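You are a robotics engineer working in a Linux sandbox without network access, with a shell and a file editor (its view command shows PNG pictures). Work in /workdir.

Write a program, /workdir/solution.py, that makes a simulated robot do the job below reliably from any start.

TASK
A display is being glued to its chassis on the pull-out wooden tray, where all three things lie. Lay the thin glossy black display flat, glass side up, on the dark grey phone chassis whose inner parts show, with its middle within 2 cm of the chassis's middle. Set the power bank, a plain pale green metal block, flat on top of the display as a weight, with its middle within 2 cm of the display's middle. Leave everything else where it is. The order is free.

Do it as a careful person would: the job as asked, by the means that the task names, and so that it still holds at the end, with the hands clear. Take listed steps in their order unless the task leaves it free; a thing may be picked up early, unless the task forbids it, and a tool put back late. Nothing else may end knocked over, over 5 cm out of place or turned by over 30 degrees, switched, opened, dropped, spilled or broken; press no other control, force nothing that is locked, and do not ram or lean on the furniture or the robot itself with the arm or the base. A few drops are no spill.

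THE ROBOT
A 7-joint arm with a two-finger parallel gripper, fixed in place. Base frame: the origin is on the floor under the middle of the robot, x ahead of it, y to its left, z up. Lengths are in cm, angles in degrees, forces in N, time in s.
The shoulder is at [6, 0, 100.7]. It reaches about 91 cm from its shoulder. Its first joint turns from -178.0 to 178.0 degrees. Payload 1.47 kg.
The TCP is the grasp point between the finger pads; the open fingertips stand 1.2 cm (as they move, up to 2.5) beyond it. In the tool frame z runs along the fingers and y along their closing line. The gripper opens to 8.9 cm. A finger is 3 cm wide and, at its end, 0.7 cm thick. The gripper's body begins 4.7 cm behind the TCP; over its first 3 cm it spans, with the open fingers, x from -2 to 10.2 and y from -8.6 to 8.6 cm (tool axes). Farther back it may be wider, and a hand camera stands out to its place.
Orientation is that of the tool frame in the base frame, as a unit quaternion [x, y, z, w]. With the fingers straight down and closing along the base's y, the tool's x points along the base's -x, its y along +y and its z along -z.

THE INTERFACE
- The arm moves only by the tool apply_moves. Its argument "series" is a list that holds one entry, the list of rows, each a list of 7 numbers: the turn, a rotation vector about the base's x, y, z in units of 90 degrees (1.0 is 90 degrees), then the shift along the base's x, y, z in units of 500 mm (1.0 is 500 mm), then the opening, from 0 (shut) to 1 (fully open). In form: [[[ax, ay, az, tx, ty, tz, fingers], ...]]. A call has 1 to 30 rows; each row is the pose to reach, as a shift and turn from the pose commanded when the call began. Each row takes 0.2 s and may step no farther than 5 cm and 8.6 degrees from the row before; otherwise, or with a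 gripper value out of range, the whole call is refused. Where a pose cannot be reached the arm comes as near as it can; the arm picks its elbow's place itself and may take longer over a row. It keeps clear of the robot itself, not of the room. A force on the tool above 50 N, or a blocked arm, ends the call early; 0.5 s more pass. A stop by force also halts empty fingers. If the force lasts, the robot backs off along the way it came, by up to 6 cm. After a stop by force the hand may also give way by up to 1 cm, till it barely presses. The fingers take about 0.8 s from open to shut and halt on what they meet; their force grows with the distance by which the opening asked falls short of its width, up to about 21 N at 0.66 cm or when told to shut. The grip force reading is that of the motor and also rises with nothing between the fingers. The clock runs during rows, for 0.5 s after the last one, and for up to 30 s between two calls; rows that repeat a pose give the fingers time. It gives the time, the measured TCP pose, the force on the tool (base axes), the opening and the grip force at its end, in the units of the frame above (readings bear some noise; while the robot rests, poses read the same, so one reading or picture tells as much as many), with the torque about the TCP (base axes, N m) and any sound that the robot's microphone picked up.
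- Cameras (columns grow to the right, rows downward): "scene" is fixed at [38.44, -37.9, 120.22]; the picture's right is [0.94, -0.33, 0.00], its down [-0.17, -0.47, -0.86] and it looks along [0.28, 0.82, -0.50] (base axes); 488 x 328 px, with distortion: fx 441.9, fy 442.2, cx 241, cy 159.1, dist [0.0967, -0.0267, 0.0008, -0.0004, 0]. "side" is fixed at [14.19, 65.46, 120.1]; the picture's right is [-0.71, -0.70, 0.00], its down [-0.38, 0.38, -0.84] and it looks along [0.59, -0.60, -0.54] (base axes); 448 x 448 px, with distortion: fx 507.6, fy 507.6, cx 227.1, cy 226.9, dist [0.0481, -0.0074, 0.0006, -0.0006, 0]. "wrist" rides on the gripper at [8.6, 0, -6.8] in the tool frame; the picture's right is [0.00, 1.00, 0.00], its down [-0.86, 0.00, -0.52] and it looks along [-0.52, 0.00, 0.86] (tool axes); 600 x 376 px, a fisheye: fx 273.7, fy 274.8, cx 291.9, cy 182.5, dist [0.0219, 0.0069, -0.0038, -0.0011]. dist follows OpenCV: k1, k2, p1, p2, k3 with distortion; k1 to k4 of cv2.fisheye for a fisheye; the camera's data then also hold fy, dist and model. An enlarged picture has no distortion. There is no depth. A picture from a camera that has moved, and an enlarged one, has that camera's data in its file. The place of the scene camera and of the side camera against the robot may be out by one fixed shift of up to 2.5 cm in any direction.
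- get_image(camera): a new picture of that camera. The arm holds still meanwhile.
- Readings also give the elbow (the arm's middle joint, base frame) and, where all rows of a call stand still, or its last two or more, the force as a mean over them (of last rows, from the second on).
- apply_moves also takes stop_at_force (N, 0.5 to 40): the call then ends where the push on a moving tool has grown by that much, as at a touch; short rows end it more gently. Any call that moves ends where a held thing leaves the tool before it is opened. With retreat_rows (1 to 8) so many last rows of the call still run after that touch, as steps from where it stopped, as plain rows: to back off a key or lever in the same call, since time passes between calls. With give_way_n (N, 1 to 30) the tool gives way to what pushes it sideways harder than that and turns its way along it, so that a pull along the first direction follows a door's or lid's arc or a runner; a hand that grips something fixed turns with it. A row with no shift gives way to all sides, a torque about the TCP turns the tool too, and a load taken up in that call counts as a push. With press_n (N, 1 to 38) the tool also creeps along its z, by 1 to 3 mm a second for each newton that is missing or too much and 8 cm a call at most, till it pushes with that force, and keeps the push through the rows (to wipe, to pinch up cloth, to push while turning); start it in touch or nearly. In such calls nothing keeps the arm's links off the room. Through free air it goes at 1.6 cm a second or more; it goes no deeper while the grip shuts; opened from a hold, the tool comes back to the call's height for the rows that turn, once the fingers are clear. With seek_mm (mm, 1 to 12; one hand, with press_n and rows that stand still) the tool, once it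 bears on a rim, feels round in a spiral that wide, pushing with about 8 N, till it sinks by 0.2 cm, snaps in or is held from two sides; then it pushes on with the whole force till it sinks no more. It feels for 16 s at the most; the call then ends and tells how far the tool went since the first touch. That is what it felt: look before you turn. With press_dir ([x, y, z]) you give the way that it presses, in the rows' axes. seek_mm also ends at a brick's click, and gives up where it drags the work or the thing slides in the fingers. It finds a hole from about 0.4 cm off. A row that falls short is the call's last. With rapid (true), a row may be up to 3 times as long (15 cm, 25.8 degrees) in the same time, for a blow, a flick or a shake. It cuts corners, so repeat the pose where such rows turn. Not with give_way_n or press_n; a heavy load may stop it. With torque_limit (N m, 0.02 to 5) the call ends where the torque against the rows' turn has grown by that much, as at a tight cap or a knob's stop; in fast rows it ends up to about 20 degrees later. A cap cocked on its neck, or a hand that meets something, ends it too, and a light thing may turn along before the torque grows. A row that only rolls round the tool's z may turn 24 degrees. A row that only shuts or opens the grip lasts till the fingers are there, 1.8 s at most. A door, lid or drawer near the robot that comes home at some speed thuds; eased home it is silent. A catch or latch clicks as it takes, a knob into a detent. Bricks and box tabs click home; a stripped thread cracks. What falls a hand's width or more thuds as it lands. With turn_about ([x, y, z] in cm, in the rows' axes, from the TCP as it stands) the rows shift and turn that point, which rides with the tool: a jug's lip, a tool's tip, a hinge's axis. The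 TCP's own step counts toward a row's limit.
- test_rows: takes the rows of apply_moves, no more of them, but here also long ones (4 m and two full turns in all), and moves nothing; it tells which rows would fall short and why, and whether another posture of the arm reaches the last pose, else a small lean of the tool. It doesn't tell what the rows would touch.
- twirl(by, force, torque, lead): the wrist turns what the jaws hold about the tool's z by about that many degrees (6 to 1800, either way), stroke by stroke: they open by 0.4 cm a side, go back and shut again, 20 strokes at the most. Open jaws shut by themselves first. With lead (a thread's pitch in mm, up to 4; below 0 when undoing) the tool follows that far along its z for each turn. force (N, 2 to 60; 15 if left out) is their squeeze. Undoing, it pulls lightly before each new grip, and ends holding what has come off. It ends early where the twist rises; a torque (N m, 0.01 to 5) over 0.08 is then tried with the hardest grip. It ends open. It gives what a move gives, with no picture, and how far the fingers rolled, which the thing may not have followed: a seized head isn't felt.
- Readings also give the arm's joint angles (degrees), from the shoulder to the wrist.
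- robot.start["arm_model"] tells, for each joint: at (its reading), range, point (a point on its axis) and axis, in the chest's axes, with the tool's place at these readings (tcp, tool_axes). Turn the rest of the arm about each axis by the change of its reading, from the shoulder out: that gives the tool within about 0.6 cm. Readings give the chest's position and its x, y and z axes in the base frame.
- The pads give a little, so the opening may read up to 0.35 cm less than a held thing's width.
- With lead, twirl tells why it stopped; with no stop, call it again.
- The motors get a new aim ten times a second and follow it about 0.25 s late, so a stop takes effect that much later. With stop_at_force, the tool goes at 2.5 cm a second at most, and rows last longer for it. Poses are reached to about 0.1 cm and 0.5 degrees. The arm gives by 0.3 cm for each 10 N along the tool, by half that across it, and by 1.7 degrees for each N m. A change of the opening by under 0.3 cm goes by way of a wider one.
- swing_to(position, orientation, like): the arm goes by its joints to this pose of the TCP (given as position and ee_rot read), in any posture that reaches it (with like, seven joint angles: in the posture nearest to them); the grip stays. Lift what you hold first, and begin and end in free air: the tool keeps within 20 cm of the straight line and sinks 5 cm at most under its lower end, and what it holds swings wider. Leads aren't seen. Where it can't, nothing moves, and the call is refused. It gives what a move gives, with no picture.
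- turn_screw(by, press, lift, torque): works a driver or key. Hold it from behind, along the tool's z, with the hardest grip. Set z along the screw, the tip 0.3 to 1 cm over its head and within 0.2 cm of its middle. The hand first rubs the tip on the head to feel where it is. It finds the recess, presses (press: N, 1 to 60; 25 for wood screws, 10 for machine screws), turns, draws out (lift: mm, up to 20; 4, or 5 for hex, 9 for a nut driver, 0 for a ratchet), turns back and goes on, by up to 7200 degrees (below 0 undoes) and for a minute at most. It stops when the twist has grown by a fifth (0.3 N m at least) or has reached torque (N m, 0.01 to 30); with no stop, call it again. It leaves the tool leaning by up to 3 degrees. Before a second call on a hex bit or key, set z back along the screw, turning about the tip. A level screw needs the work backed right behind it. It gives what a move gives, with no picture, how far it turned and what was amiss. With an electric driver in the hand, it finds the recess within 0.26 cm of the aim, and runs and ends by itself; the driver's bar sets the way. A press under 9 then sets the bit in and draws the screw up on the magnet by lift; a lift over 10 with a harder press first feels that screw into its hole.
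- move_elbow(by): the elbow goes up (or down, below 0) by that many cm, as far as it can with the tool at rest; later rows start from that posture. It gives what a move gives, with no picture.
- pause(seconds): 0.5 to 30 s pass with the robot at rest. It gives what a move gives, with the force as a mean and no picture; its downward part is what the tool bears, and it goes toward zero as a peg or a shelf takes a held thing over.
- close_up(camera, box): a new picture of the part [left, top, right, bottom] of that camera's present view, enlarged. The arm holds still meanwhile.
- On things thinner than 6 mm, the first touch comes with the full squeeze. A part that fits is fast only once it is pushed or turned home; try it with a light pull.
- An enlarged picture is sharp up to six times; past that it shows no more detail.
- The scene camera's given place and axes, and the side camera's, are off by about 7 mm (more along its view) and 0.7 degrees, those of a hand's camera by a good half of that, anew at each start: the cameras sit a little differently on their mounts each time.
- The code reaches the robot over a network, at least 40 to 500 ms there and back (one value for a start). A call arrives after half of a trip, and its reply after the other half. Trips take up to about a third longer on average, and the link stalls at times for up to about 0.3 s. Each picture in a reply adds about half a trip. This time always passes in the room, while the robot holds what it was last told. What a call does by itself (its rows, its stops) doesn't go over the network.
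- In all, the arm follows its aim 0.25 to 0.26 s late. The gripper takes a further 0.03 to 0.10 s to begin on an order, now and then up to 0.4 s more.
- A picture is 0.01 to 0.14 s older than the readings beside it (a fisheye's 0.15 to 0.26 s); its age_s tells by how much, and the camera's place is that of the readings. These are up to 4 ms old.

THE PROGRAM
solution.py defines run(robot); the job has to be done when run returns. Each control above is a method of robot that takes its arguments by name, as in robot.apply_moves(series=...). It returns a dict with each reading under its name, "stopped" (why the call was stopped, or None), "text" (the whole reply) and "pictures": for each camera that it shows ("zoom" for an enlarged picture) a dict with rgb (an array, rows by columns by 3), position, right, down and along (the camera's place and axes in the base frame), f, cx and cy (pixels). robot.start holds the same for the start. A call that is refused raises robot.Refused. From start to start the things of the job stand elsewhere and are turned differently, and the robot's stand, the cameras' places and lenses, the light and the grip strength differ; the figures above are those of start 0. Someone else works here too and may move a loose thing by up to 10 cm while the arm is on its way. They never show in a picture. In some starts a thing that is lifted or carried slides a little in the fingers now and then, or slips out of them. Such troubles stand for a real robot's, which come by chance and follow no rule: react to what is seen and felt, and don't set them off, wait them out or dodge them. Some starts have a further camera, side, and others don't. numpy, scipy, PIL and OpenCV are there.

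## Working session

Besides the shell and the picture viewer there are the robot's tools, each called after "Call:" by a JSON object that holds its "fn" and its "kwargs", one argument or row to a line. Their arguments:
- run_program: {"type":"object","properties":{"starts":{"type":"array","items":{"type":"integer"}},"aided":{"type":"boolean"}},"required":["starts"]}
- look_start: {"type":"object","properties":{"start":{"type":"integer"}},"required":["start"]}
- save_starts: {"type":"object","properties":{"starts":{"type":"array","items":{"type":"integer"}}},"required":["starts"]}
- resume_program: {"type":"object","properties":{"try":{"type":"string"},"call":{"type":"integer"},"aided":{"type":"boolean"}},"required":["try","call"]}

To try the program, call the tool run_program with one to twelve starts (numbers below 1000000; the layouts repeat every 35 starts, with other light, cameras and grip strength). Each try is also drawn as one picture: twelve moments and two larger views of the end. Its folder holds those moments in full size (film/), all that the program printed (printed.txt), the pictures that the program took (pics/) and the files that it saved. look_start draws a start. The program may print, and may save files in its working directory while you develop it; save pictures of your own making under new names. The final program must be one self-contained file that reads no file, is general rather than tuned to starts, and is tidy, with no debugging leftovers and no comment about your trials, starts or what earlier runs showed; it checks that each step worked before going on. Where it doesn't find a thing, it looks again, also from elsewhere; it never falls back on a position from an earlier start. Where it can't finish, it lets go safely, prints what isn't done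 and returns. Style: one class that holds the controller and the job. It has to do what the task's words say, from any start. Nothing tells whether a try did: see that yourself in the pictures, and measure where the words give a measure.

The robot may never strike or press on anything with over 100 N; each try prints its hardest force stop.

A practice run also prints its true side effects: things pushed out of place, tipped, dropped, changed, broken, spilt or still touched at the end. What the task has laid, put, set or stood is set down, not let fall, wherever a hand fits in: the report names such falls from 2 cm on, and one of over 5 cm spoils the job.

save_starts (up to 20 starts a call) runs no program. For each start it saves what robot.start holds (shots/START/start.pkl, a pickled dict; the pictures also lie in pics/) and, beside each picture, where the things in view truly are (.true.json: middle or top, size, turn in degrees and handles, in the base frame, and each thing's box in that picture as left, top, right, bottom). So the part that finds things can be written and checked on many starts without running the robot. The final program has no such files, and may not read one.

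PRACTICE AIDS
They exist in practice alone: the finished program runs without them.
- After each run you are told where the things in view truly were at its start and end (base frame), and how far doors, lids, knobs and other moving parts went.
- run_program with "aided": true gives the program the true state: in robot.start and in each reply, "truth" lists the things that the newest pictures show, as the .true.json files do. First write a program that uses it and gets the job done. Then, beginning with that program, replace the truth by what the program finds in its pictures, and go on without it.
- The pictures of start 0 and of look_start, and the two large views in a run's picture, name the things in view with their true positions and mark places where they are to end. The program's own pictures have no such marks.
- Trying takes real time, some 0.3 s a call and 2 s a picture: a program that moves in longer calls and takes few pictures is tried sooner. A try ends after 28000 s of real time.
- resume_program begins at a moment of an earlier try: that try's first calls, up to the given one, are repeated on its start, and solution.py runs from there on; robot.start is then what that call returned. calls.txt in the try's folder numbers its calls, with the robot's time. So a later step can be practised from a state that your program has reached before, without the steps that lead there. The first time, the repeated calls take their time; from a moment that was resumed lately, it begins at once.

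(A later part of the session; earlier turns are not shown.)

Call:
{"fn": "run_program", "kwargs": {
  "starts": [292,324,357,389]
}}

```text
start 292: the program ran to its end; ended at 120 s after 50 calls; force stops 0; side effects: none; picture: runs/025_start292/film.png
truly, at the start (base frame, cm): old display middle [54.2, 48.4, 67.1], turned -45.0 degrees; dark phone chassis middle [60.8, 31.1, 67.3], turned 45.0 degrees; power bank middle [80.9, 16.0, 67.5], turned -45.0 degrees
truly, at the end (base frame, cm): old display middle [60.6, 31.3, 67.8], turned 45.0 degrees; dark phone chassis middle [60.8, 31.1, 67.3], turned 45.0 degrees; power bank middle [60.5, 31.4, 68.5], turned 46.0 degrees; stickered sliding door middle [82.7, 32.4, 88.0], slid to 0.0 (shut 27.0, open 0.0); inner sliding door middle [83.5, 33.8, 88.0], slid to 0.0 (shut 36.0, open 0.0); rubber band middle [66.7, 35.4, 67.1]; metal bracket middle [70.1, 32.9, 67.1], turned -100.0 degrees; small parts bag middle [71.5, 37.6, 67.3]; flex connector middle [69.2, 52.1, 78.1], turned 34.0 degrees; display backing plate middle [77.2, 32.6, 67.0], turned -15.0 degrees; new display middle [70.4, 44.1, 67.1], turned -52.0 degrees; pull-out tray middle [73.7, 39.4, 66.3], slid to 20.0 (shut 0.0, open 20.0); yellow cleaning cloth middle [72.9, 46.1, 67.9]; red opening pick middle [70.8, 57.3, 78.0], turned -8.0 degrees; clear box lid middle [87.2, 29.1, 70.6], turned -76.0 degrees; scrap antenna bezel middle [64.4, 61.3, 78.7], turned -162.0 degrees
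truly, parts that move: stickered sliding door slides from 270 (shut) to 0 (open) mm: 0 at the start, 0 to 0 on the way, 0 at the end; pull-out tray slides from 0 (shut) to 200 (open) mm: 200 at the start, 200 to 200 on the way, 200 at the end; inner sliding door slides from 360 (shut) to 0 (open) mm: 0 at the start, 0 to 0 on the way, 0 at the end
Done: the display lies on the chassis, with the power bank on top.

start 324: the program ran to its end; ended at 108 s after 50 calls; force stops 0; side effects: none; picture: runs/025_start324/film.png
truly, at the start (base frame, cm): old display middle [53.2, 48.7, 67.1], turned -45.0 degrees; dark phone chassis middle [53.7, 31.1, 67.3], turned 45.0 degrees; power bank middle [76.8, 11.9, 67.5], turned -45.0 degrees; scrap antenna bezel middle [57.3, 61.3, 78.7], turned -162.0 degrees; flex connector middle [62.2, 52.1, 78.1], turned 35.0 degrees; silver phone chassis middle [49.0, 73.7, 80.2], turned -44.0 degrees; switch board rocker middle [39.5, 71.9, 71.5], turned to -9.0 degrees (shut -9.0, open 9.0); red opening pick middle [63.7, 57.3, 78.0], turned -8.0 degrees; phone case middle [60.2, 63.5, 78.2], turned -55.0 degrees; cracked phone middle [49.2, 73.3, 78.7], turned -45.0 degrees; teal phone chassis middle [49.8, 73.5, 79.5], turned -47.0 degrees; loose display middle [51.5, 72.2, 78.1], turned -44.0 degrees; keypad phone middle [41.6, 76.9, 78.7], turned -41.0 degrees; rubber band middle [59.6, 35.4, 67.1]; speaker module middle [62.8, 61.5, 78.7], turned 2.0 degrees; flip cover middle [54.7, 62.0, 67.6], turned -52.0 degrees
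truly, at the end (base frame, cm): old display middle [53.4, 31.0, 67.8], turned 45.0 degrees; dark phone chassis middle [53.7, 31.1, 67.3], turned 45.0 degrees; power bank middle [53.3, 30.9, 68.5], turned 45.0 degrees; stickered sliding door middle [75.6, 32.4, 88.0], slid to 0.0 (shut 27.0, open 0.0); inner sliding door middle [76.4, 33.9, 88.0], slid to 0.0 (shut 36.0, open 0.0); rubber band middle [59.6, 35.4, 67.1]; metal bracket middle [63.1, 32.9, 67.1], turned -100.0 degrees; flex connector middle [62.2, 52.1, 78.1], turned 35.0 degrees; small parts bag middle [64.5, 37.7, 67.3]; display backing plate middle [70.1, 32.6, 67.0], turned -15.0 degrees; new display middle [63.3, 44.1, 67.1], turned -52.0 degrees; pull-out tray middle [66.6, 39.4, 66.3], slid to 20.0 (shut 0.0, open 20.0); yellow cleaning cloth middle [65.8, 46.1, 67.9]; red opening pick middle [63.7, 57.3, 78.0], turned -8.0 degrees; scrap antenna bezel middle [57.3, 61.3, 78.7], turned -162.0 degrees; clear box lid middle [80.1, 29.1, 70.6], turned -76.0 degrees
truly, parts that move: switch board rocker turns from -9 (shut) to 9 (open) degrees: -9 at the start, -9 to -9 on the way, -9 at the end; stickered sliding door slides from 270 (shut) to 0 (open) mm: 0 at the start, 0 to 0 on the way, 0 at the end; inner sliding door slides from 360 (shut) to 0 (open) mm: 0 at the start, 0 to 0 on the way, 0 at the end; pull-out tray slides from 0 (shut) to 200 (open) mm: 200 at the start, 200 to 200 on the way, 200 at the end; grey wicket flap turns from 0 (shut) to 88 (open) degrees: 0 at the start, 0 to 0 on the way, 0 at the end
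Done: the display lies on the chassis, with the power bank on top.

start 357: the program ran to its end; ended at 288 s after 140 calls; force stops 0; side effects: none; picture: runs/025_start357/film.png
truly, at the start (base frame, cm): old display middle [44.9, 44.6, 67.1], turned -45.0 degrees; dark phone chassis middle [50.6, 32.2, 67.3], turned -134.0 degrees; power bank middle [70.4, 17.0, 67.5], turned -45.0 degrees; rubber band middle [59.6, 35.4, 67.1]
truly, at the end (base frame, cm): old display middle [55.7, 29.0, 67.8], turned 47.0 degrees; dark phone chassis middle [55.6, 28.8, 67.3], turned -134.0 degrees; power bank middle [55.9, 29.1, 68.5], turned 48.0 degrees; stickered sliding door middle [75.6, 32.4, 88.0], slid to 0.0 (shut 27.0, open 0.0); inner sliding door middle [76.4, 33.9, 88.0], slid to 0.0 (shut 36.0, open 0.0); rubber band middle [59.6, 35.4, 67.1]; metal bracket middle [63.1, 32.9, 67.1], turned -100.0 degrees; small parts bag middle [64.4, 37.6, 67.3]; flex connector middle [62.2, 52.1, 78.1], turned 35.0 degrees; display backing plate middle [70.1, 32.6, 67.0], turned -15.0 degrees; pull-out tray middle [66.6, 39.4, 66.3], slid to 20.0 (shut 0.0, open 20.0); new display middle [63.3, 44.1, 67.1], turned -52.0 degrees; yellow cleaning cloth middle [65.8, 46.1, 67.9]; red opening pick middle [63.7, 57.3, 78.0], turned -8.0 degrees; camera module middle [77.3, 29.9, 67.6], turned -45.0 degrees; clear box lid middle [80.1, 29.1, 70.6], turned -76.0 degrees
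truly, parts that move: stickered sliding door slides from 270 (shut) to 0 (open) mm: 0 at the start, 0 to 0 on the way, 0 at the end; inner sliding door slides from 360 (shut) to 0 (open) mm: 0 at the start, 0 to 0 on the way, 0 at the end; pull-out tray slides from 0 (shut) to 200 (open) mm: 200 at the start, 200 to 200 on the way, 200 at the end
Trouble: something lies where the tray was to be felt.
Trouble: the display slipped out of the fingers.
Trouble: the power bank slipped out of the fingers.
Trouble: the power bank slipped out of the fingers.
Trouble: the power bank slipped out of the fingers.
Done: the display lies on the chassis, with the power bank on top.

start 389: the program ran to its end; ended at 106 s after 48 calls; force stops 0; side effects: none; picture: runs/025_start389/film.png
truly, at the start (base frame, cm): old display middle [51.5, 52.8, 67.1], turned -45.0 degrees; dark phone chassis middle [60.8, 31.1, 67.3], turned 45.0 degrees; power bank middle [82.0, 14.2, 67.5], turned -45.0 degrees
truly, at the end (base frame, cm): old display middle [60.8, 31.2, 67.8], turned 45.0 degrees; dark phone chassis middle [60.8, 31.1, 67.3], turned 45.0 degrees; power bank middle [60.6, 31.2, 68.5], turned 46.0 degrees; stickered sliding door middle [82.7, 32.4, 88.0], slid to 0.0 (shut 27.0, open 0.0); inner sliding door middle [83.5, 33.9, 88.0], slid to 0.0 (shut 36.0, open 0.0); rubber band middle [66.7, 35.4, 67.1]; metal bracket middle [70.1, 32.9, 67.1], turned -100.0 degrees; small parts bag middle [71.5, 37.6, 67.3]; flex connector middle [69.2, 52.1, 78.1], turned 35.0 degrees; display backing plate middle [77.2, 32.6, 67.0], turned -15.0 degrees; pull-out tray middle [73.7, 39.4, 66.3], slid to 20.0 (shut 0.0, open 20.0); new display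 middle [70.4, 44.1, 67.1], turned -52.0 degrees; yellow cleaning cloth middle [72.9, 46.1, 67.9]; red opening pick middle [70.8, 57.3, 78.0], turned -8.0 degrees; camera module middle [84.4, 29.9, 67.6], turned -45.0 degrees; clear box lid middle [87.2, 29.1, 70.6], turned -76.0 degrees
truly, parts that move: stickered sliding door slides from 270 (shut) to 0 (open) mm: 0 at the start, 0 to 0 on the way, 0 at the end; inner sliding door slides from 360 (shut) to 0 (open) mm: 0 at the start, 0 to 0 on the way, 0 at the end; pull-out tray slides from 0 (shut) to 200 (open) mm: 200 at the start, 200 to 200 on the way, 200 at the end; switch board rocker turns from -9 (shut) to 9 (open) degrees: -9 at the start, -9 to -9 on the way, -9 at the end
Done: the display lies on the chassis, with the power bank on top.
```

View /workdir/runs/025_start357/film.png

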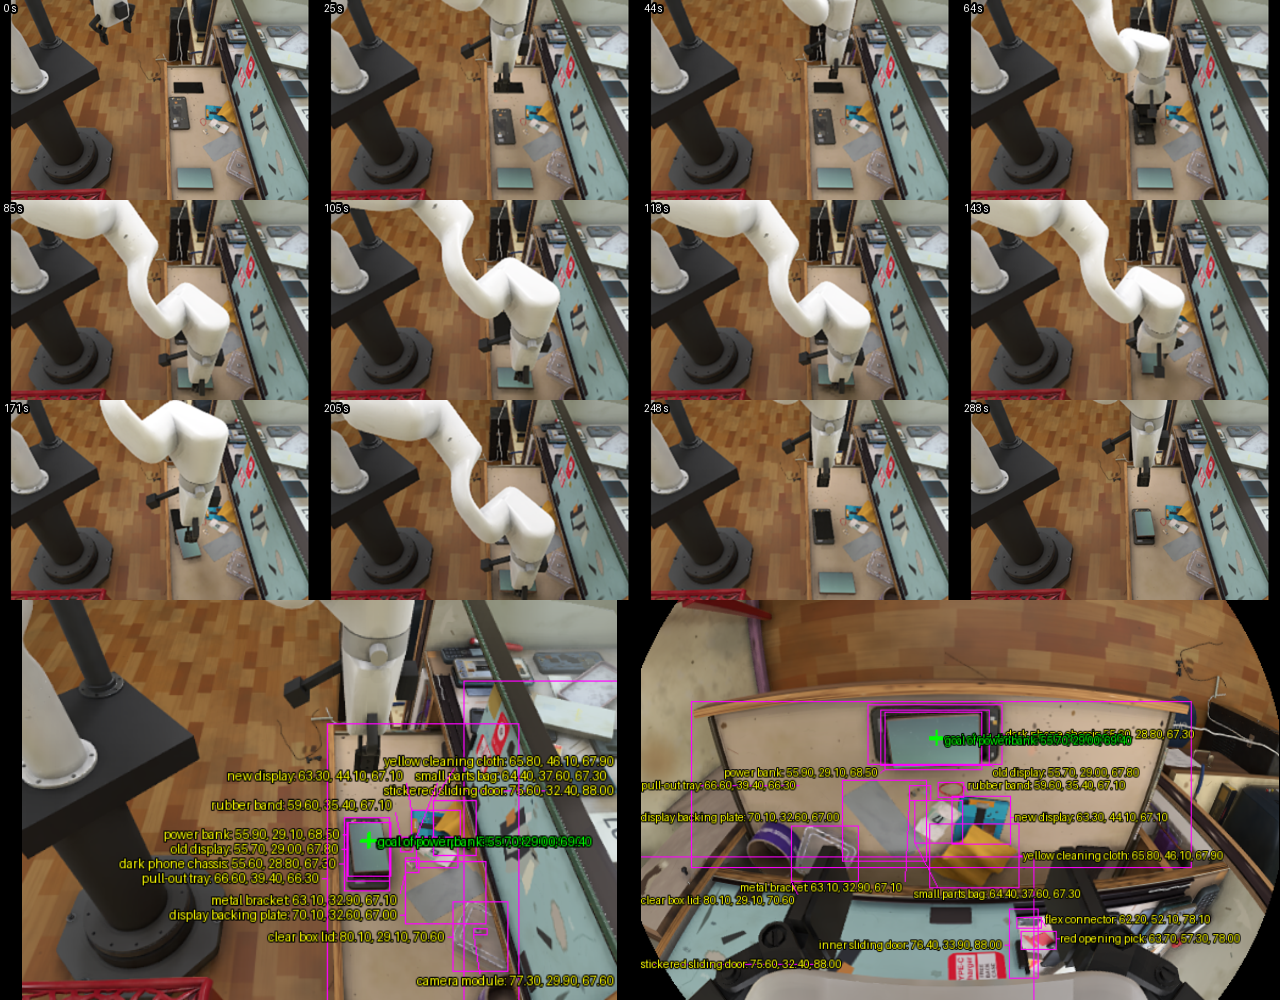

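```bash
cd /workdir/runs/025_start357; head -24 calls.txt; ls pics | grep wrist.png | head -12; python - <<'E'
import cv2,glob,numpy as np
f=sorted(glob.glob('pics/*_wrist.png'))[:6]
ims=[cv2.imread(x) for x in f]
cv2.imwrite('/workdir/dev/v.png',np.vstack([np.hstack(ims[i:i+2]) for i in range(0,6,2)]))
E
```

```text
1 0.1 s get_image
2 3.2 s apply_moves
3 9.8 s swing_to
4 10.8 s apply_moves
5 11.0 s get_image
6 13.8 s apply_moves
7 13.9 s get_image
8 17.7 s apply_moves
9 19.2 s apply_moves
10 19.4 s get_image
11 20.9 s apply_moves
12 21.1 s get_image
13 24.6 s apply_moves
14 24.8 s get_image
15 27.5 s apply_moves
16 27.7 s get_image
17 31.9 s apply_moves
18 33.4 s apply_moves
19 33.5 s get_image
20 36.0 s apply_moves
21 36.2 s get_image
22 38.7 s apply_moves
23 38.8 s get_image
24 43.7 s apply_moves
000_wrist.png
001_wrist.png
006_wrist.png
008_wrist.png
012_wrist.png
014_wrist.png
017_wrist.png
019_wrist.png
023_wrist.png
025_wrist.png
028_wrist.png
030_wrist.png
```

View /workdir/dev/v.png

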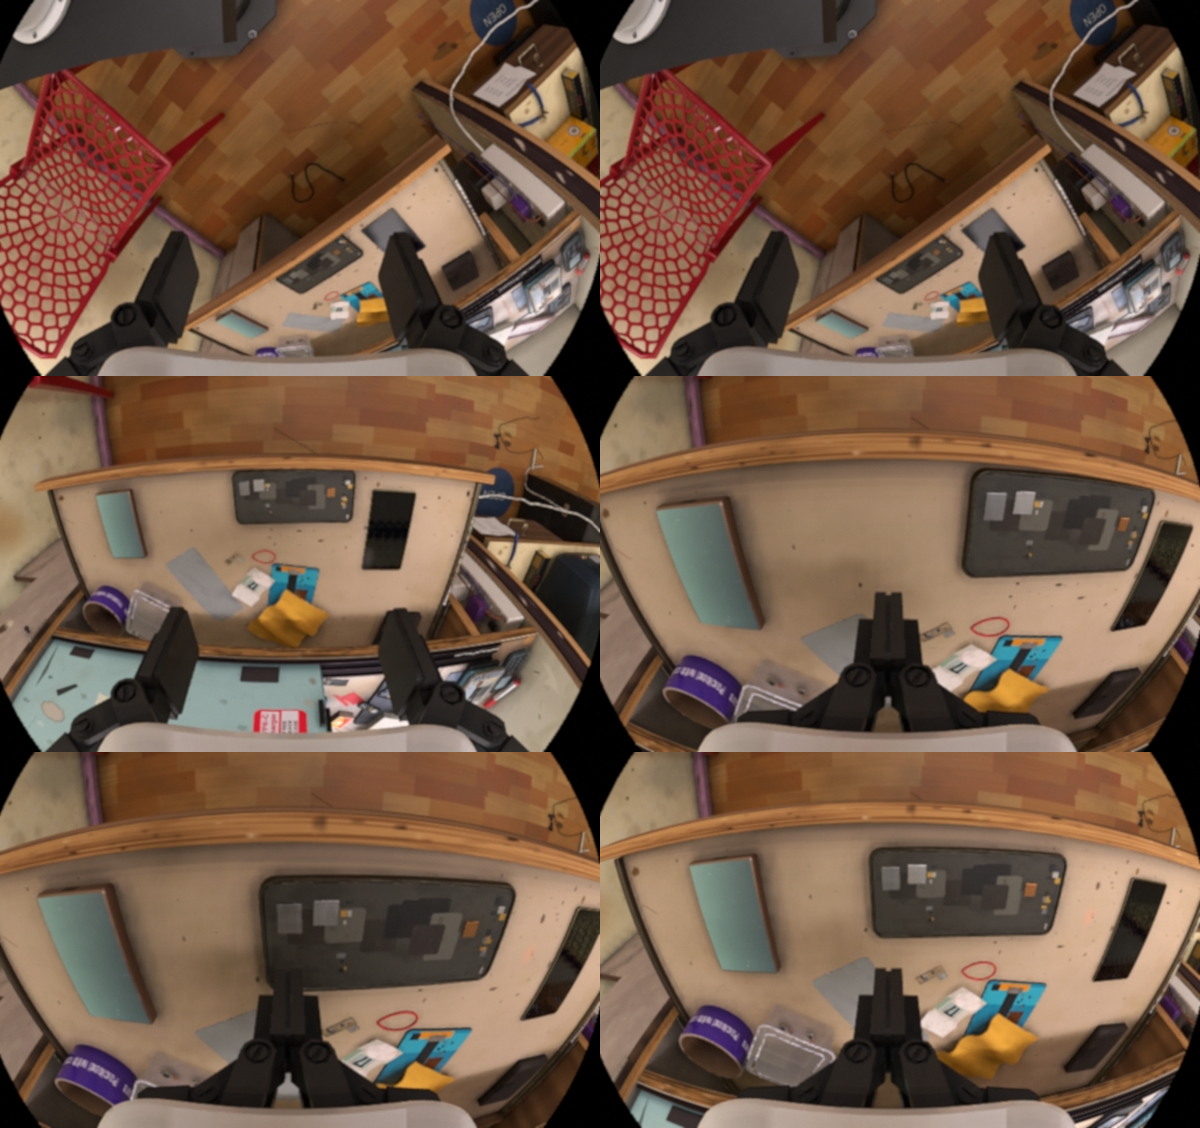

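Call:
{"fn": "run_program", "kwargs": {
  "starts": [20,21,22,23,24,25,26,27,28,29]
}}

```text
start 20: the program ran to its end; ended at 132 s after 60 calls; force stops 0; side effects: none; picture: runs/026_start20/film.png
truly, at the start (base frame, cm): old display middle [45.1, 46.4, 67.1], turned -45.0 degrees; dark phone chassis middle [53.7, 31.1, 67.3], turned 45.0 degrees; power bank middle [70.6, 18.8, 67.5], turned -45.0 degrees; stickered sliding door middle [75.6, 32.4, 88.0], slid to 0.0 (shut 27.0, open 0.0); inner sliding door middle [76.4, 33.9, 88.0], slid to 0.0 (shut 36.0, open 0.0); metal bracket middle [63.1, 32.9, 67.1], turned -100.0 degrees; rubber band middle [59.6, 35.4, 67.1]; display backing plate middle [70.1, 32.6, 67.0], turned -15.0 degrees; small parts bag middle [64.5, 37.7, 67.3]; camera module middle [78.5, 27.1, 67.6], turned -15.0 degrees; clear box lid middle [80.1, 29.1, 70.6], turned -76.0 degrees; camera module middle [77.3, 29.9, 67.6], turned -45.0 degrees; pull-out tray middle [66.6, 39.4, 66.3], slid to 20.0 (shut 0.0, open 20.0); clear parts box middle [80.1, 29.1, 68.7], turned -76.0 degrees
truly, at the end (base frame, cm): old display middle [53.9, 31.0, 67.8], turned 45.0 degrees; dark phone chassis middle [53.7, 31.1, 67.3], turned 45.0 degrees; power bank middle [54.1, 30.9, 68.5], turned 46.0 degrees; stickered sliding door middle [75.6, 32.4, 88.0], slid to 0.0 (shut 27.0, open 0.0); inner sliding door middle [76.4, 33.9, 88.0], slid to 0.0 (shut 36.0, open 0.0); rubber band middle [59.6, 35.4, 67.1]; metal bracket middle [63.1, 32.9, 67.1], turned -100.0 degrees; small parts bag middle [64.4, 37.6, 67.3]; flex connector middle [62.2, 52.1, 78.1], turned 35.0 degrees; display backing plate middle [70.1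, 32.6, 67.0], turned -15.0 degrees; pull-out tray middle [66.6, 39.4, 66.3], slid to 20.0 (shut 0.0, open 20.0); new display middle [63.3, 44.1, 67.1], turned -52.0 degrees; yellow cleaning cloth middle [65.8, 46.1, 67.9]; red opening pick middle [63.7, 57.3, 78.0], turned -8.0 degrees; camera module middle [77.4, 29.9, 67.6], turned -45.0 degrees; clear box lid middle [80.1, 29.1, 70.6], turned -76.0 degrees
truly, parts that move: stickered sliding door slides from 270 (shut) to 0 (open) mm: 0 at the start, 0 to 0 on the way, 0 at the end; inner sliding door slides from 360 (shut) to 0 (open) mm: 0 at the start, 0 to 0 on the way, 0 at the end; pull-out tray slides from 0 (shut) to 200 (open) mm: 200 at the start, 200 to 200 on the way, 200 at the end; grey wicket flap turns from 0 (shut) to 88 (open) degrees: 0 at the start, 0 to 0 on the way, 0 at the end
Trouble: the display slipped out of the fingers.
Trouble: the display slipped out of the fingers.
Done: the display lies on the chassis, with the power bank on top.

start 21: the program ran to its end; ended at 121 s after 50 calls; force stops 0; side effects: none; picture: runs/026_start21/film.png
truly, at the start (base frame, cm): old display middle [45.2, 56.1, 67.1], turned -45.0 degrees; dark phone chassis middle [53.7, 38.2, 67.3], turned 45.0 degrees; power bank middle [79.5, 20.7, 67.5], turned -45.0 degrees; metal bracket middle [63.1, 40.0, 67.1], turned -100.0 degrees; rubber band middle [59.6, 42.5, 67.1]
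truly, at the end (base frame, cm): old display middle [53.9, 38.3, 67.8], turned 45.0 degrees; dark phone chassis middle [53.7, 38.2, 67.3], turned 45.0 degrees; power bank middle [54.1, 38.0, 68.5], turned 46.0 degrees; stickered sliding door middle [75.6, 39.5, 88.0], slid to 0.0 (shut 27.0, open 0.0); inner sliding door middle [76.4, 40.9, 88.0], slid to 0.0 (shut 36.0, open 0.0); rubber band middle [59.6, 42.5, 67.1]; metal bracket middle [63.1, 40.0, 67.1], turned -100.0 degrees; small parts bag middle [64.4, 44.7, 67.3]; flex connector middle [62.1, 59.2, 78.1], turned 35.0 degrees; display backing plate middle [70.1, 39.7, 67.0], turned -15.0 degrees; pull-out tray middle [66.6, 46.5, 66.3], slid to 20.0 (shut 0.0, open 20.0); new display middle [63.3, 51.2, 67.1], turned -52.0 degrees; yellow cleaning cloth middle [65.8, 53.2, 67.9]; red opening pick middle [63.7, 64.4, 78.0], turned -8.0 degrees; camera module middle [77.3, 37.0, 67.6], turned -45.0 degrees; clear box lid middle [80.1, 36.2, 70.6], turned -76.0 degrees
truly, parts that move: stickered sliding door slides from 270 (shut) to 0 (open) mm: 0 at the start, 0 to 0 on the way, 0 at the end; inner sliding door slides from 360 (shut) to 0 (open) mm: 0 at the start, 0 to 0 on the way, 0 at the end; pull-out tray slides from 0 (shut) to 200 (open) mm: 200 at the start, 200 to 200 on the way, 200 at the end; switch board rocker turns from -9 (shut) to 9 (open) degrees: -9 at the start, -9 to -9 on the way, -9 at the end
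Done: the display lies on the chassis, with the power bank on top.

start 22: the program ran to its end; ended at 156 s after 79 calls; force stops 0; side effects: none; picture: runs/026_start22/film.png
truly, at the start (base frame, cm): old display middle [52.2, 51.7, 67.1], turned -45.0 degrees; dark phone chassis middle [60.8, 31.1, 67.3], turned 45.0 degrees; power bank middle [79.8, 18.1, 67.5], turned -45.0 degrees
truly, at the end (base frame, cm): old display middle [60.1, 31.5, 67.8], turned 46.0 degrees; dark phone chassis middle [60.9, 31.3, 67.3], turned 46.0 degrees; power bank middle [60.7, 31.2, 68.5], turned 42.0 degrees; stickered sliding door middle [82.7, 32.4, 88.0], slid to 0.0 (shut 27.0, open 0.0); inner sliding door middle [83.5, 33.9, 88.0], slid to 0.0 (shut 36.0, open 0.0); rubber band middle [66.7, 35.4, 67.1]; metal bracket middle [70.1, 32.9, 67.1], turned -100.0 degrees; small parts bag middle [71.5, 37.6, 67.3]; flex connector middle [69.2, 52.1, 78.1], turned 35.0 degrees; display backing plate middle [77.2, 32.6, 67.0], turned -15.0 degrees; pull-out tray middle [73.7, 39.4, 66.3], slid to 20.0 (shut 0.0, open 20.0); new display middle [70.4, 44.1, 67.1], turned -52.0 degrees; yellow cleaning cloth middle [72.9, 46.1, 67.9]; red opening pick middle [70.8, 57.3, 78.0], turned -8.0 degrees; clear box lid middle [87.2, 29.1, 70.6], turned -76.0 degrees; scrap antenna bezel middle [64.4, 61.3, 78.7], turned -162.0 degrees
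truly, parts that move: stickered sliding door slides from 270 (shut) to 0 (open) mm: 0 at the start, 0 to 0 on the way, 0 at the end; inner sliding door slides from 360 (shut) to 0 (open) mm: 0 at the start, 0 to 0 on the way, 0 at the end; pull-out tray slides from 0 (shut) to 200 (open) mm: 200 at the start, 200 to 200 on the way, 200 at the end; switch board rocker turns from -9 (shut) to 9 (open) degrees: -9 at the start, -9 to -9 on the way, -9 at the end
Trouble: the display slipped out of the fingers.
Trouble: the power bank slipped out of the fingers.
Done: the display lies on the chassis, with the power bank on top.

start 23: the program ran to its end; ended at 129 s after 65 calls; force stops 0; side effects: none; picture: runs/026_start23/film.png
truly, at the start (base frame, cm): old display middle [36.5, 42.8, 67.1], turned -45.0 degrees; dark phone chassis middle [48.3, 29.1, 67.3], turned 38.0 degrees; power bank middle [72.2, 7.0, 67.5], turned -45.0 degrees; stickered sliding door middle [72.1, 28.9, 88.0], slid to 0.0 (shut 27.0, open 0.0); packing tape roll middle [83.2, 18.9, 69.2], turned -55.0 degrees; camera module middle [75.0, 23.5, 67.6], turned -15.0 degrees; inner sliding door middle [72.9, 30.3, 88.0], slid to 0.0 (shut 36.0, open 0.0); clear box lid middle [76.6, 25.6, 70.6], turned -76.0 degrees; clear parts box middle [76.6, 25.6, 68.7], turned -76.0 degrees; camera module middle [73.8, 26.3, 67.6], turned -45.0 degrees; display backing plate middle [66.6, 29.1, 67.0], turned -15.0 degrees; metal bracket middle [59.5, 29.4, 67.1], turned -100.0 degrees; rubber band middle [56.1, 31.9, 67.1]; small parts bag middle [61.0, 34.2, 67.3]; display carton middle [92.6, 29.0, 79.2], turned -43.0 degrees; pull-out tray middle [63.1, 35.9,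 66.3], slid to 20.0 (shut 0.0, open 20.0)
truly, at the end (base frame, cm): old display middle [48.5, 29.1, 67.8], turned 39.0 degrees; dark phone chassis middle [48.3, 29.1, 67.3], turned 38.0 degrees; power bank middle [48.4, 28.9, 68.5], turned 39.0 degrees; stickered sliding door middle [72.1, 28.9, 88.0], slid to 0.0 (shut 27.0, open 0.0); inner sliding door middle [72.9, 30.3, 88.0], slid to 0.0 (shut 36.0, open 0.0); rubber band middle [56.1, 31.9, 67.1]; metal bracket middle [59.5, 29.4, 67.1], turned -100.0 degrees; small parts bag middle [61.0, 34.2, 67.3]; flex connector middle [58.6, 48.6, 78.1], turned 35.0 degrees; display backing plate middle [66.6, 29.1, 67.0], turned -15.0 degrees; pull-out tray middle [63.1, 35.9, 66.3], slid to 20.0 (shut 0.0, open 20.0); new display middle [59.8, 40.6, 67.1], turned -52.0 degrees; yellow cleaning cloth middle [62.3, 42.6, 67.9]; clear box lid middle [76.6, 25.6, 70.6], turned -76.0 degrees; red opening pick middle [60.2, 53.8, 78.0], turned -8.0 degrees; clear parts box middle [76.6, 25.6, 68.7], turned -76.0 degrees
truly, parts that move: stickered sliding door slides from 270 (shut) to 0 (open) mm: 0 at the start, 0 to 0 on the way, 0 at the end; inner sliding door slides from 360 (shut) to 0 (open) mm: 0 at the start, 0 to 0 on the way, 0 at the end; pull-out tray slides from 0 (shut) to 200 (open) mm: 200 at the start, 200 to 200 on the way, 200 at the end; switch board rocker turns from -9 (shut) to 9 (open) degrees: -9 at the start, -9 to -9 on the way, -9 at the end; grey wicket flap turns from 0 (shut) to 88 (open) degrees: 0 at the start, 0 to 0 on the way, 0 at the end
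Trouble: the power bank slipped out of the fingers.
Done: the display lies on the chassis, with the power bank on top.

start 24: the program ran to its end; ended at 112 s after 55 calls; force stops 0; side effects: none; picture: runs/026_start24/film.png
truly, at the start (base frame, cm): old display middle [46.7, 57.4, 67.1], turned -45.0 degrees; dark phone chassis middle [53.7, 38.2, 67.3], turned 45.0 degrees; power bank middle [76.9, 19.9, 67.5], turned -45.0 degrees; stickered sliding door middle [75.6, 39.5, 88.0], slid to 0.0 (shut 27.0, open 0.0); inner sliding door middle [76.4, 40.9, 88.0], slid to 0.0 (shut 36.0, open 0.0); metal bracket middle [63.1, 40.0, 67.1], turned -100.0 degrees
truly, at the end (base frame, cm): old display middle [53.8, 37.8, 67.8], turned 45.0 degrees; dark phone chassis middle [53.7, 38.2, 67.3], turned 45.0 degrees; power bank middle [53.6, 37.4, 68.5], turned 45.0 degrees; stickered sliding door middle [75.6, 39.5, 88.0], slid to 0.0 (shut 27.0, open 0.0); inner sliding door middle [76.4, 40.9, 88.0], slid to 0.0 (shut 36.0, open 0.0); rubber band middle [59.6, 42.5, 67.1]; metal bracket middle [63.1, 40.0, 67.1], turned -100.0 degrees; small parts bag middle [64.4, 44.7, 67.3]; flex connector middle [62.1, 59.2, 78.1], turned 35.0 degrees; display backing plate middle [70.1, 39.7, 67.0], turned -15.0 degrees; pull-out tray middle [66.6, 46.5, 66.3], slid to 20.0 (shut 0.0, open 20.0); new display middle [63.3, 51.2, 67.1], turned -52.0 degrees; yellow cleaning cloth middle [65.8, 53.2, 67.9]; red opening pick middle [63.7, 64.4, 78.0], turned -8.0 degrees; camera module middle [77.3, 37.0, 67.6], turned -45.0 degrees; clear box lid middle [80.1, 36.2, 70.6], turned -76.0 degrees
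truly, parts that move: stickered sliding door slides from 270 (shut) to 0 (open) mm: 0 at the start, 0 to 0 on the way, 0 at the end; inner sliding door slides from 360 (shut) to 0 (open) mm: 0 at the start, 0 to 0 on the way, 0 at the end; pull-out tray slides from 0 (shut) to 200 (open) mm: 200 at the start, 200 to 200 on the way, 200 at the end; switch board rocker turns from -9 (shut) to 9 (open) degrees: -9 at the start, -9 to -9 on the way, -9 at the end
Done: the display lies on the chassis, with the power bank on top.

start 25: the program ran to its end; ended at 154 s after 76 calls; force stops 0; side effects: none; picture: runs/026_start25/film.png
truly, at the start (base frame, cm): old display middle [34.4, 50.1, 67.1], turned -45.0 degrees; dark phone chassis middle [46.7, 31.1, 67.3], turned 45.0 degrees; power bank middle [66.3, 14.3, 67.5], turned -45.0 degrees; stickered sliding door middle [68.6, 32.4, 88.0], slid to 0.0 (shut 27.0, open 0.0)
truly, at the end (base frame, cm): old display middle [46.9, 31.1, 67.8], turned 45.0 degrees; dark phone chassis middle [46.7, 31.1, 67.3], turned 45.0 degrees; power bank middle [47.1, 30.8, 68.5], turned 45.0 degrees; stickered sliding door middle [68.6, 32.4, 88.0], slid to 0.0 (shut 27.0, open 0.0); inner sliding door middle [69.3, 33.8, 88.0], slid to 0.0 (shut 36.0, open 0.0); rubber band middle [52.6, 35.4, 67.1]; metal bracket middle [56.0, 32.9, 67.1], turned -100.0 degrees; small parts bag middle [57.2, 37.5, 67.3]; flex connector middle [55.1, 52.1, 78.1], turned 35.0 degrees; display backing plate middle [63.0, 32.6, 67.0], turned -15.0 degrees; pull-out tray middle [59.6, 39.4, 66.3], slid to 20.0 (shut 0.0, open 20.0); new display middle [56.2, 44.1, 67.1], turned -52.0 degrees; yellow cleaning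 cloth middle [58.7, 46.1, 67.9]; red opening pick middle [56.7, 57.3, 78.0], turned -8.0 degrees; clear box lid middle [73.0, 29.1, 70.6], turned -76.0 degrees; camera module middle [71.5, 27.1, 67.6], turned -15.0 degrees
truly, parts that move: stickered sliding door slides from 270 (shut) to 0 (open) mm: 0 at the start, 0 to 0 on the way, 0 at the end; inner sliding door slides from 360 (shut) to 0 (open) mm: 0 at the start, 0 to 0 on the way, 0 at the end; pull-out tray slides from 0 (shut) to 200 (open) mm: 200 at the start, 200 to 200 on the way, 200 at the end; switch board rocker turns from -9 (shut) to 9 (open) degrees: -9 at the start, -9 to -9 on the way, -9 at the end
Trouble: the display slipped out of the fingers.
Trouble: the power bank slipped out of the fingers.
Done: the display lies on the chassis, with the power bank on top.

start 26: the program ran to its end; ended at 122 s after 55 calls; force stops 0; side effects: none; picture: runs/026_start26/film.png
truly, at the start (base frame, cm): old display middle [45.3, 49.2, 67.1], turned -45.0 degrees; dark phone chassis middle [50.2, 34.7, 67.3], turned 45.0 degrees; power bank middle [66.5, 19.7, 67.5], turned -45.0 degrees; rubber band middle [56.1, 39.0, 67.1]; metal bracket middle [59.5, 36.5, 67.1], turned -100.0 degrees; stickered sliding door middle [72.1, 36.0, 88.0], slid to 0.0 (shut 27.0, open 0.0); inner sliding door middle [72.9, 37.4, 88.0], slid to 0.0 (shut 36.0, open 0.0); small parts bag middle [61.0, 41.3, 67.3]; display backing plate middle [66.5, 36.2, 67.0], turned -15.0 degrees; pull-out tray middle [63.1, 43.0, 66.3], slid to 20.0 (shut 0.0, open 20.0); new display middle [59.8, 47.6, 67.1], turned -52.0 degrees; flex connector middle [58.6, 55.6, 78.1], turned 35.0 degrees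; camera module middle [73.8, 33.4, 67.6], turned -45.0 degrees; camera module middle [75.0, 30.6, 67.6], turned -15.0 degrees; yellow cleaning cloth middle [62.3, 49.7, 67.9]; clear box lid middle [76.6, 32.7, 70.6], turned -76.0 degrees
truly, at the end (base frame, cm): old display middle [50.4, 34.6, 67.8], turned 45.0 degrees; dark phone chassis middle [50.2, 34.7, 67.3], turned 45.0 degrees; power bank middle [50.6, 34.4, 68.5], turned 45.0 degrees; stickered sliding door middle [72.1, 36.0, 88.0], slid to 0.0 (shut 27.0, open 0.0); inner sliding door middle [72.9, 37.4, 88.0], slid to 0.0 (shut 36.0, open 0.0); rubber band middle [56.1, 39.0, 67.1]; metal bracket middle [59.5, 36.5, 67.1], turned -100.0 degrees; small parts bag middle [60.8, 41.1, 67.3]; flex connector middle [58.6, 55.6, 78.1], turned 35.0 degrees; display backing plate middle [66.5, 36.2, 67.0], turned -15.0 degrees; new display middle [59.8, 47.6, 67.1], turned -52.0 degrees; pull-out tray middle [63.1, 43.0, 66.3], slid to 20.0 (shut 0.0, open 20.0); yellow cleaning cloth middle [62.3, 49.7, 67.9]; red opening pick middle [60.2, 60.9, 78.0], turned -8.0 degrees; camera module middle [73.8, 33.4, 67.6], turned -45.0 degrees; clear box lid middle [76.6, 32.7, 70.6], turned -76.0 degrees
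truly, parts that move: stickered sliding door slides from 270 (shut) to 0 (open) mm: 0 at the start, 0 to 0 on the way, 0 at the end; inner sliding door slides from 360 (shut) to 0 (open) mm: 0 at the start, 0 to 0 on the way, 0 at the end; pull-out tray slides from 0 (shut) to 200 (open) mm: 200 at the start, 200 to 200 on the way, 200 at the end; switch board rocker turns from -9 (shut) to 9 (open) degrees: -9 at the start, -9 to -9 on the way, -9 at the end
Done: the display lies on the chassis, with the power bank on top.

start 27: the program ran to its end; ended at 112 s after 55 calls; force stops 0; side effects: none; picture: runs/026_start27/film.png
truly, at the start (base frame, cm): old display middle [45.0, 46.8, 67.1], turned -45.0 degrees; dark phone chassis middle [53.7, 31.1, 67.3], turned 45.0 degrees; power bank middle [73.2, 17.1, 67.5], turned -45.0 degrees
truly, at the end (base frame, cm): old display middle [53.7, 31.1, 67.8], turned 44.0 degrees; dark phone chassis middle [53.7, 31.1, 67.3], turned 45.0 degrees; power bank middle [53.7, 31.0, 68.5], turned 45.0 degrees; stickered sliding door middle [75.6, 32.4, 88.0], slid to 0.0 (shut 27.0, open 0.0); inner sliding door middle [76.4, 33.9, 88.0], slid to 0.0 (shut 36.0, open 0.0); rubber band middle [59.6, 35.4, 67.1]; metal bracket middle [63.1, 32.9, 67.1], turned -100.0 degrees; small parts bag middle [64.5, 37.7, 67.3]; flex connector middle [62.2, 52.1, 78.1], turned 35.0 degrees; display backing plate middle [70.1, 32.6, 67.0], turned -15.0 degrees; new display middle [63.3, 44.1, 67.1], turned -52.0 degrees; pull-out tray middle [66.6, 39.4, 66.3], slid to 20.0 (shut 0.0, open 20.0); yellow cleaning cloth middle [65.8, 46.1, 67.9]; red opening pick middle [63.7, 57.3, 78.0], turned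 -8.0 degrees; camera module middle [77.3, 29.9, 67.6], turned -45.0 degrees; clear box lid middle [80.1, 29.1, 70.6], turned -76.0 degrees
truly, parts that move: stickered sliding door slides from 270 (shut) to 0 (open) mm: 0 at the start, 0 to 0 on the way, 0 at the end; inner sliding door slides from 360 (shut) to 0 (open) mm: 0 at the start, 0 to 0 on the way, 0 at the end; pull-out tray slides from 0 (shut) to 200 (open) mm: 200 at the start, 200 to 200 on the way, 200 at the end; switch board rocker turns from -9 (shut) to 9 (open) degrees: -9 at the start, -9 to -9 on the way, -9 at the end
Done: the display lies on the chassis, with the power bank on top.

start 28: the program ran to its end; ended at 99 s after 47 calls; force stops 0; side effects: none; picture: runs/026_start28/film.png
truly, at the start (base frame, cm): old display middle [48.3, 49.7, 67.1], turned -45.0 degrees; dark phone chassis middle [53.7, 31.1, 67.3], turned 45.0 degrees; power bank middle [71.7, 19.8, 67.5], turned -45.0 degrees; rubber band middle [59.6, 35.4, 67.1]; flex connector middle [62.2, 52.1, 78.1], turned 35.0 degrees; scrap antenna bezel middle [57.3, 61.3, 78.7], turned -162.0 degrees; metal bracket middle [63.1, 32.9, 67.1], turned -100.0 degrees; small parts bag middle [64.5, 37.7, 67.3]; new display middle [63.3, 44.1, 67.1], turned -52.0 degrees; red opening pick middle [63.7, 57.3, 78.0], turned -8.0 degrees; phone case middle [60.2, 63.5, 78.2], turned -55.0 degrees; speaker module middle [62.8, 61.5, 78.7], turned 2.0 degrees; yellow cleaning cloth middle [65.8, 46.1, 67.9]; flip cover middle [54.7, 62.0, 67.6], turned -52.0 degrees; pull-out tray middle [66.6, 39.4, 66.3], slid to 20.0 (shut 0.0, open 20.0); stickered sliding door middle [75.6, 32.4, 88.0],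 slid to 0.0 (shut 27.0, open 0.0)
truly, at the end (base frame, cm): old display middle [53.4, 31.4, 67.8], turned 46.0 degrees; dark phone chassis middle [53.7, 31.1, 67.3], turned 45.0 degrees; power bank middle [53.2, 31.6, 68.5], turned 46.0 degrees; stickered sliding door middle [75.6, 32.4, 88.0], slid to 0.0 (shut 27.0, open 0.0); inner sliding door middle [76.4, 33.9, 88.0], slid to 0.0 (shut 36.0, open 0.0); rubber band middle [59.6, 35.4, 67.1]; metal bracket middle [63.1, 32.9, 67.1], turned -100.0 degrees; flex connector middle [62.2, 52.1, 78.1], turned 35.0 degrees; small parts bag middle [64.5, 37.7, 67.3]; display backing plate middle [70.1, 32.6, 67.0], turned -15.0 degrees; new display middle [63.3, 44.1, 67.1], turned -52.0 degrees; pull-out tray middle [66.6, 39.4, 66.3], slid to 20.0 (shut 0.0, open 20.0); yellow cleaning cloth middle [65.8, 46.1, 67.9]; red opening pick middle [63.7, 57.3, 78.0], turned -8.0 degrees; camera module middle [77.4, 29.9, 67.6], turned -45.0 degrees; clear box lid middle [80.1, 29.1, 70.6], turned -76.0 degrees
truly, parts that move: pull-out tray slides from 0 (shut) to 200 (open) mm: 200 at the start, 200 to 200 on the way, 200 at the end; stickered sliding door slides from 270 (shut) to 0 (open) mm: 0 at the start, 0 to 0 on the way, 0 at the end; inner sliding door slides from 360 (shut) to 0 (open) mm: 0 at the start, 0 to 0 on the way, 0 at the end
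Trouble: the display slipped out of the fingers.
Done: the display lies on the chassis, with the power bank on top.

start 29: the program ran to its end; ended at 104 s after 50 calls; force stops 0; side effects: none; picture: runs/026_start29/film.png
truly, at the start (base frame, cm): old display middle [52.0, 46.7, 67.1], turned -45.0 degrees; dark phone chassis middle [57.3, 34.6, 67.3], turned 45.0 degrees; power bank middle [75.0, 20.9, 67.5], turned -45.0 degrees; switch board rocker middle [43.1, 75.4, 71.5], turned to -9.0 degrees (shut -9.0, open 9.0)
truly, at the end (base frame, cm): old display middle [57.3, 34.7, 67.8], turned 45.0 degrees; dark phone chassis middle [57.3, 34.7, 67.3], turned 45.0 degrees; power bank middle [57.4, 34.8, 68.5], turned 45.0 degrees; stickered sliding door middle [79.2, 35.9, 88.0], slid to 0.0 (shut 27.0, open 0.0); inner sliding door middle [80.0, 37.4, 88.0], slid to 0.0 (shut 36.0, open 0.0); rubber band middle [63.2, 38.9, 67.1]; metal bracket middle [66.6, 36.4, 67.1], turned -100.0 degrees; small parts bag middle [68.0, 41.2, 67.3]; flex connector middle [65.7, 55.6, 78.1], turned 34.0 degrees; display backing plate middle [73.6, 36.2, 67.0], turned -15.0 degrees; pull-out tray middle [70.2, 42.9, 66.3], slid to 20.0 (shut 0.0, open 20.0); new display middle [66.9, 47.6, 67.1], turned -52.0 degrees; yellow cleaning cloth middle [69.3, 49.6, 67.9]; red opening pick middle [67.3, 60.8, 78.0], turned -8.0 degrees; camera module middle [80.9, 33.4, 67.6], turned -45.0 degrees; clear box lid middle [83.7, 32.6, 70.6], turned -76.0 degrees
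truly, parts that move: switch board rocker turns from -9 (shut) to 9 (open) degrees: -9 at the start, -9 to -9 on the way, -9 at the end; stickered sliding door slides from 270 (shut) to 0 (open) mm: 0 at the start, 0 to 0 on the way, 0 at the end; inner sliding door slides from 360 (shut) to 0 (open) mm: 0 at the start, 0 to 0 on the way, 0 at the end; pull-out tray slides from 0 (shut) to 200 (open) mm: 200 at the start, 200 to 200 on the way, 200 at the end
Done: the display lies on the chassis, with the power bank on top.
```

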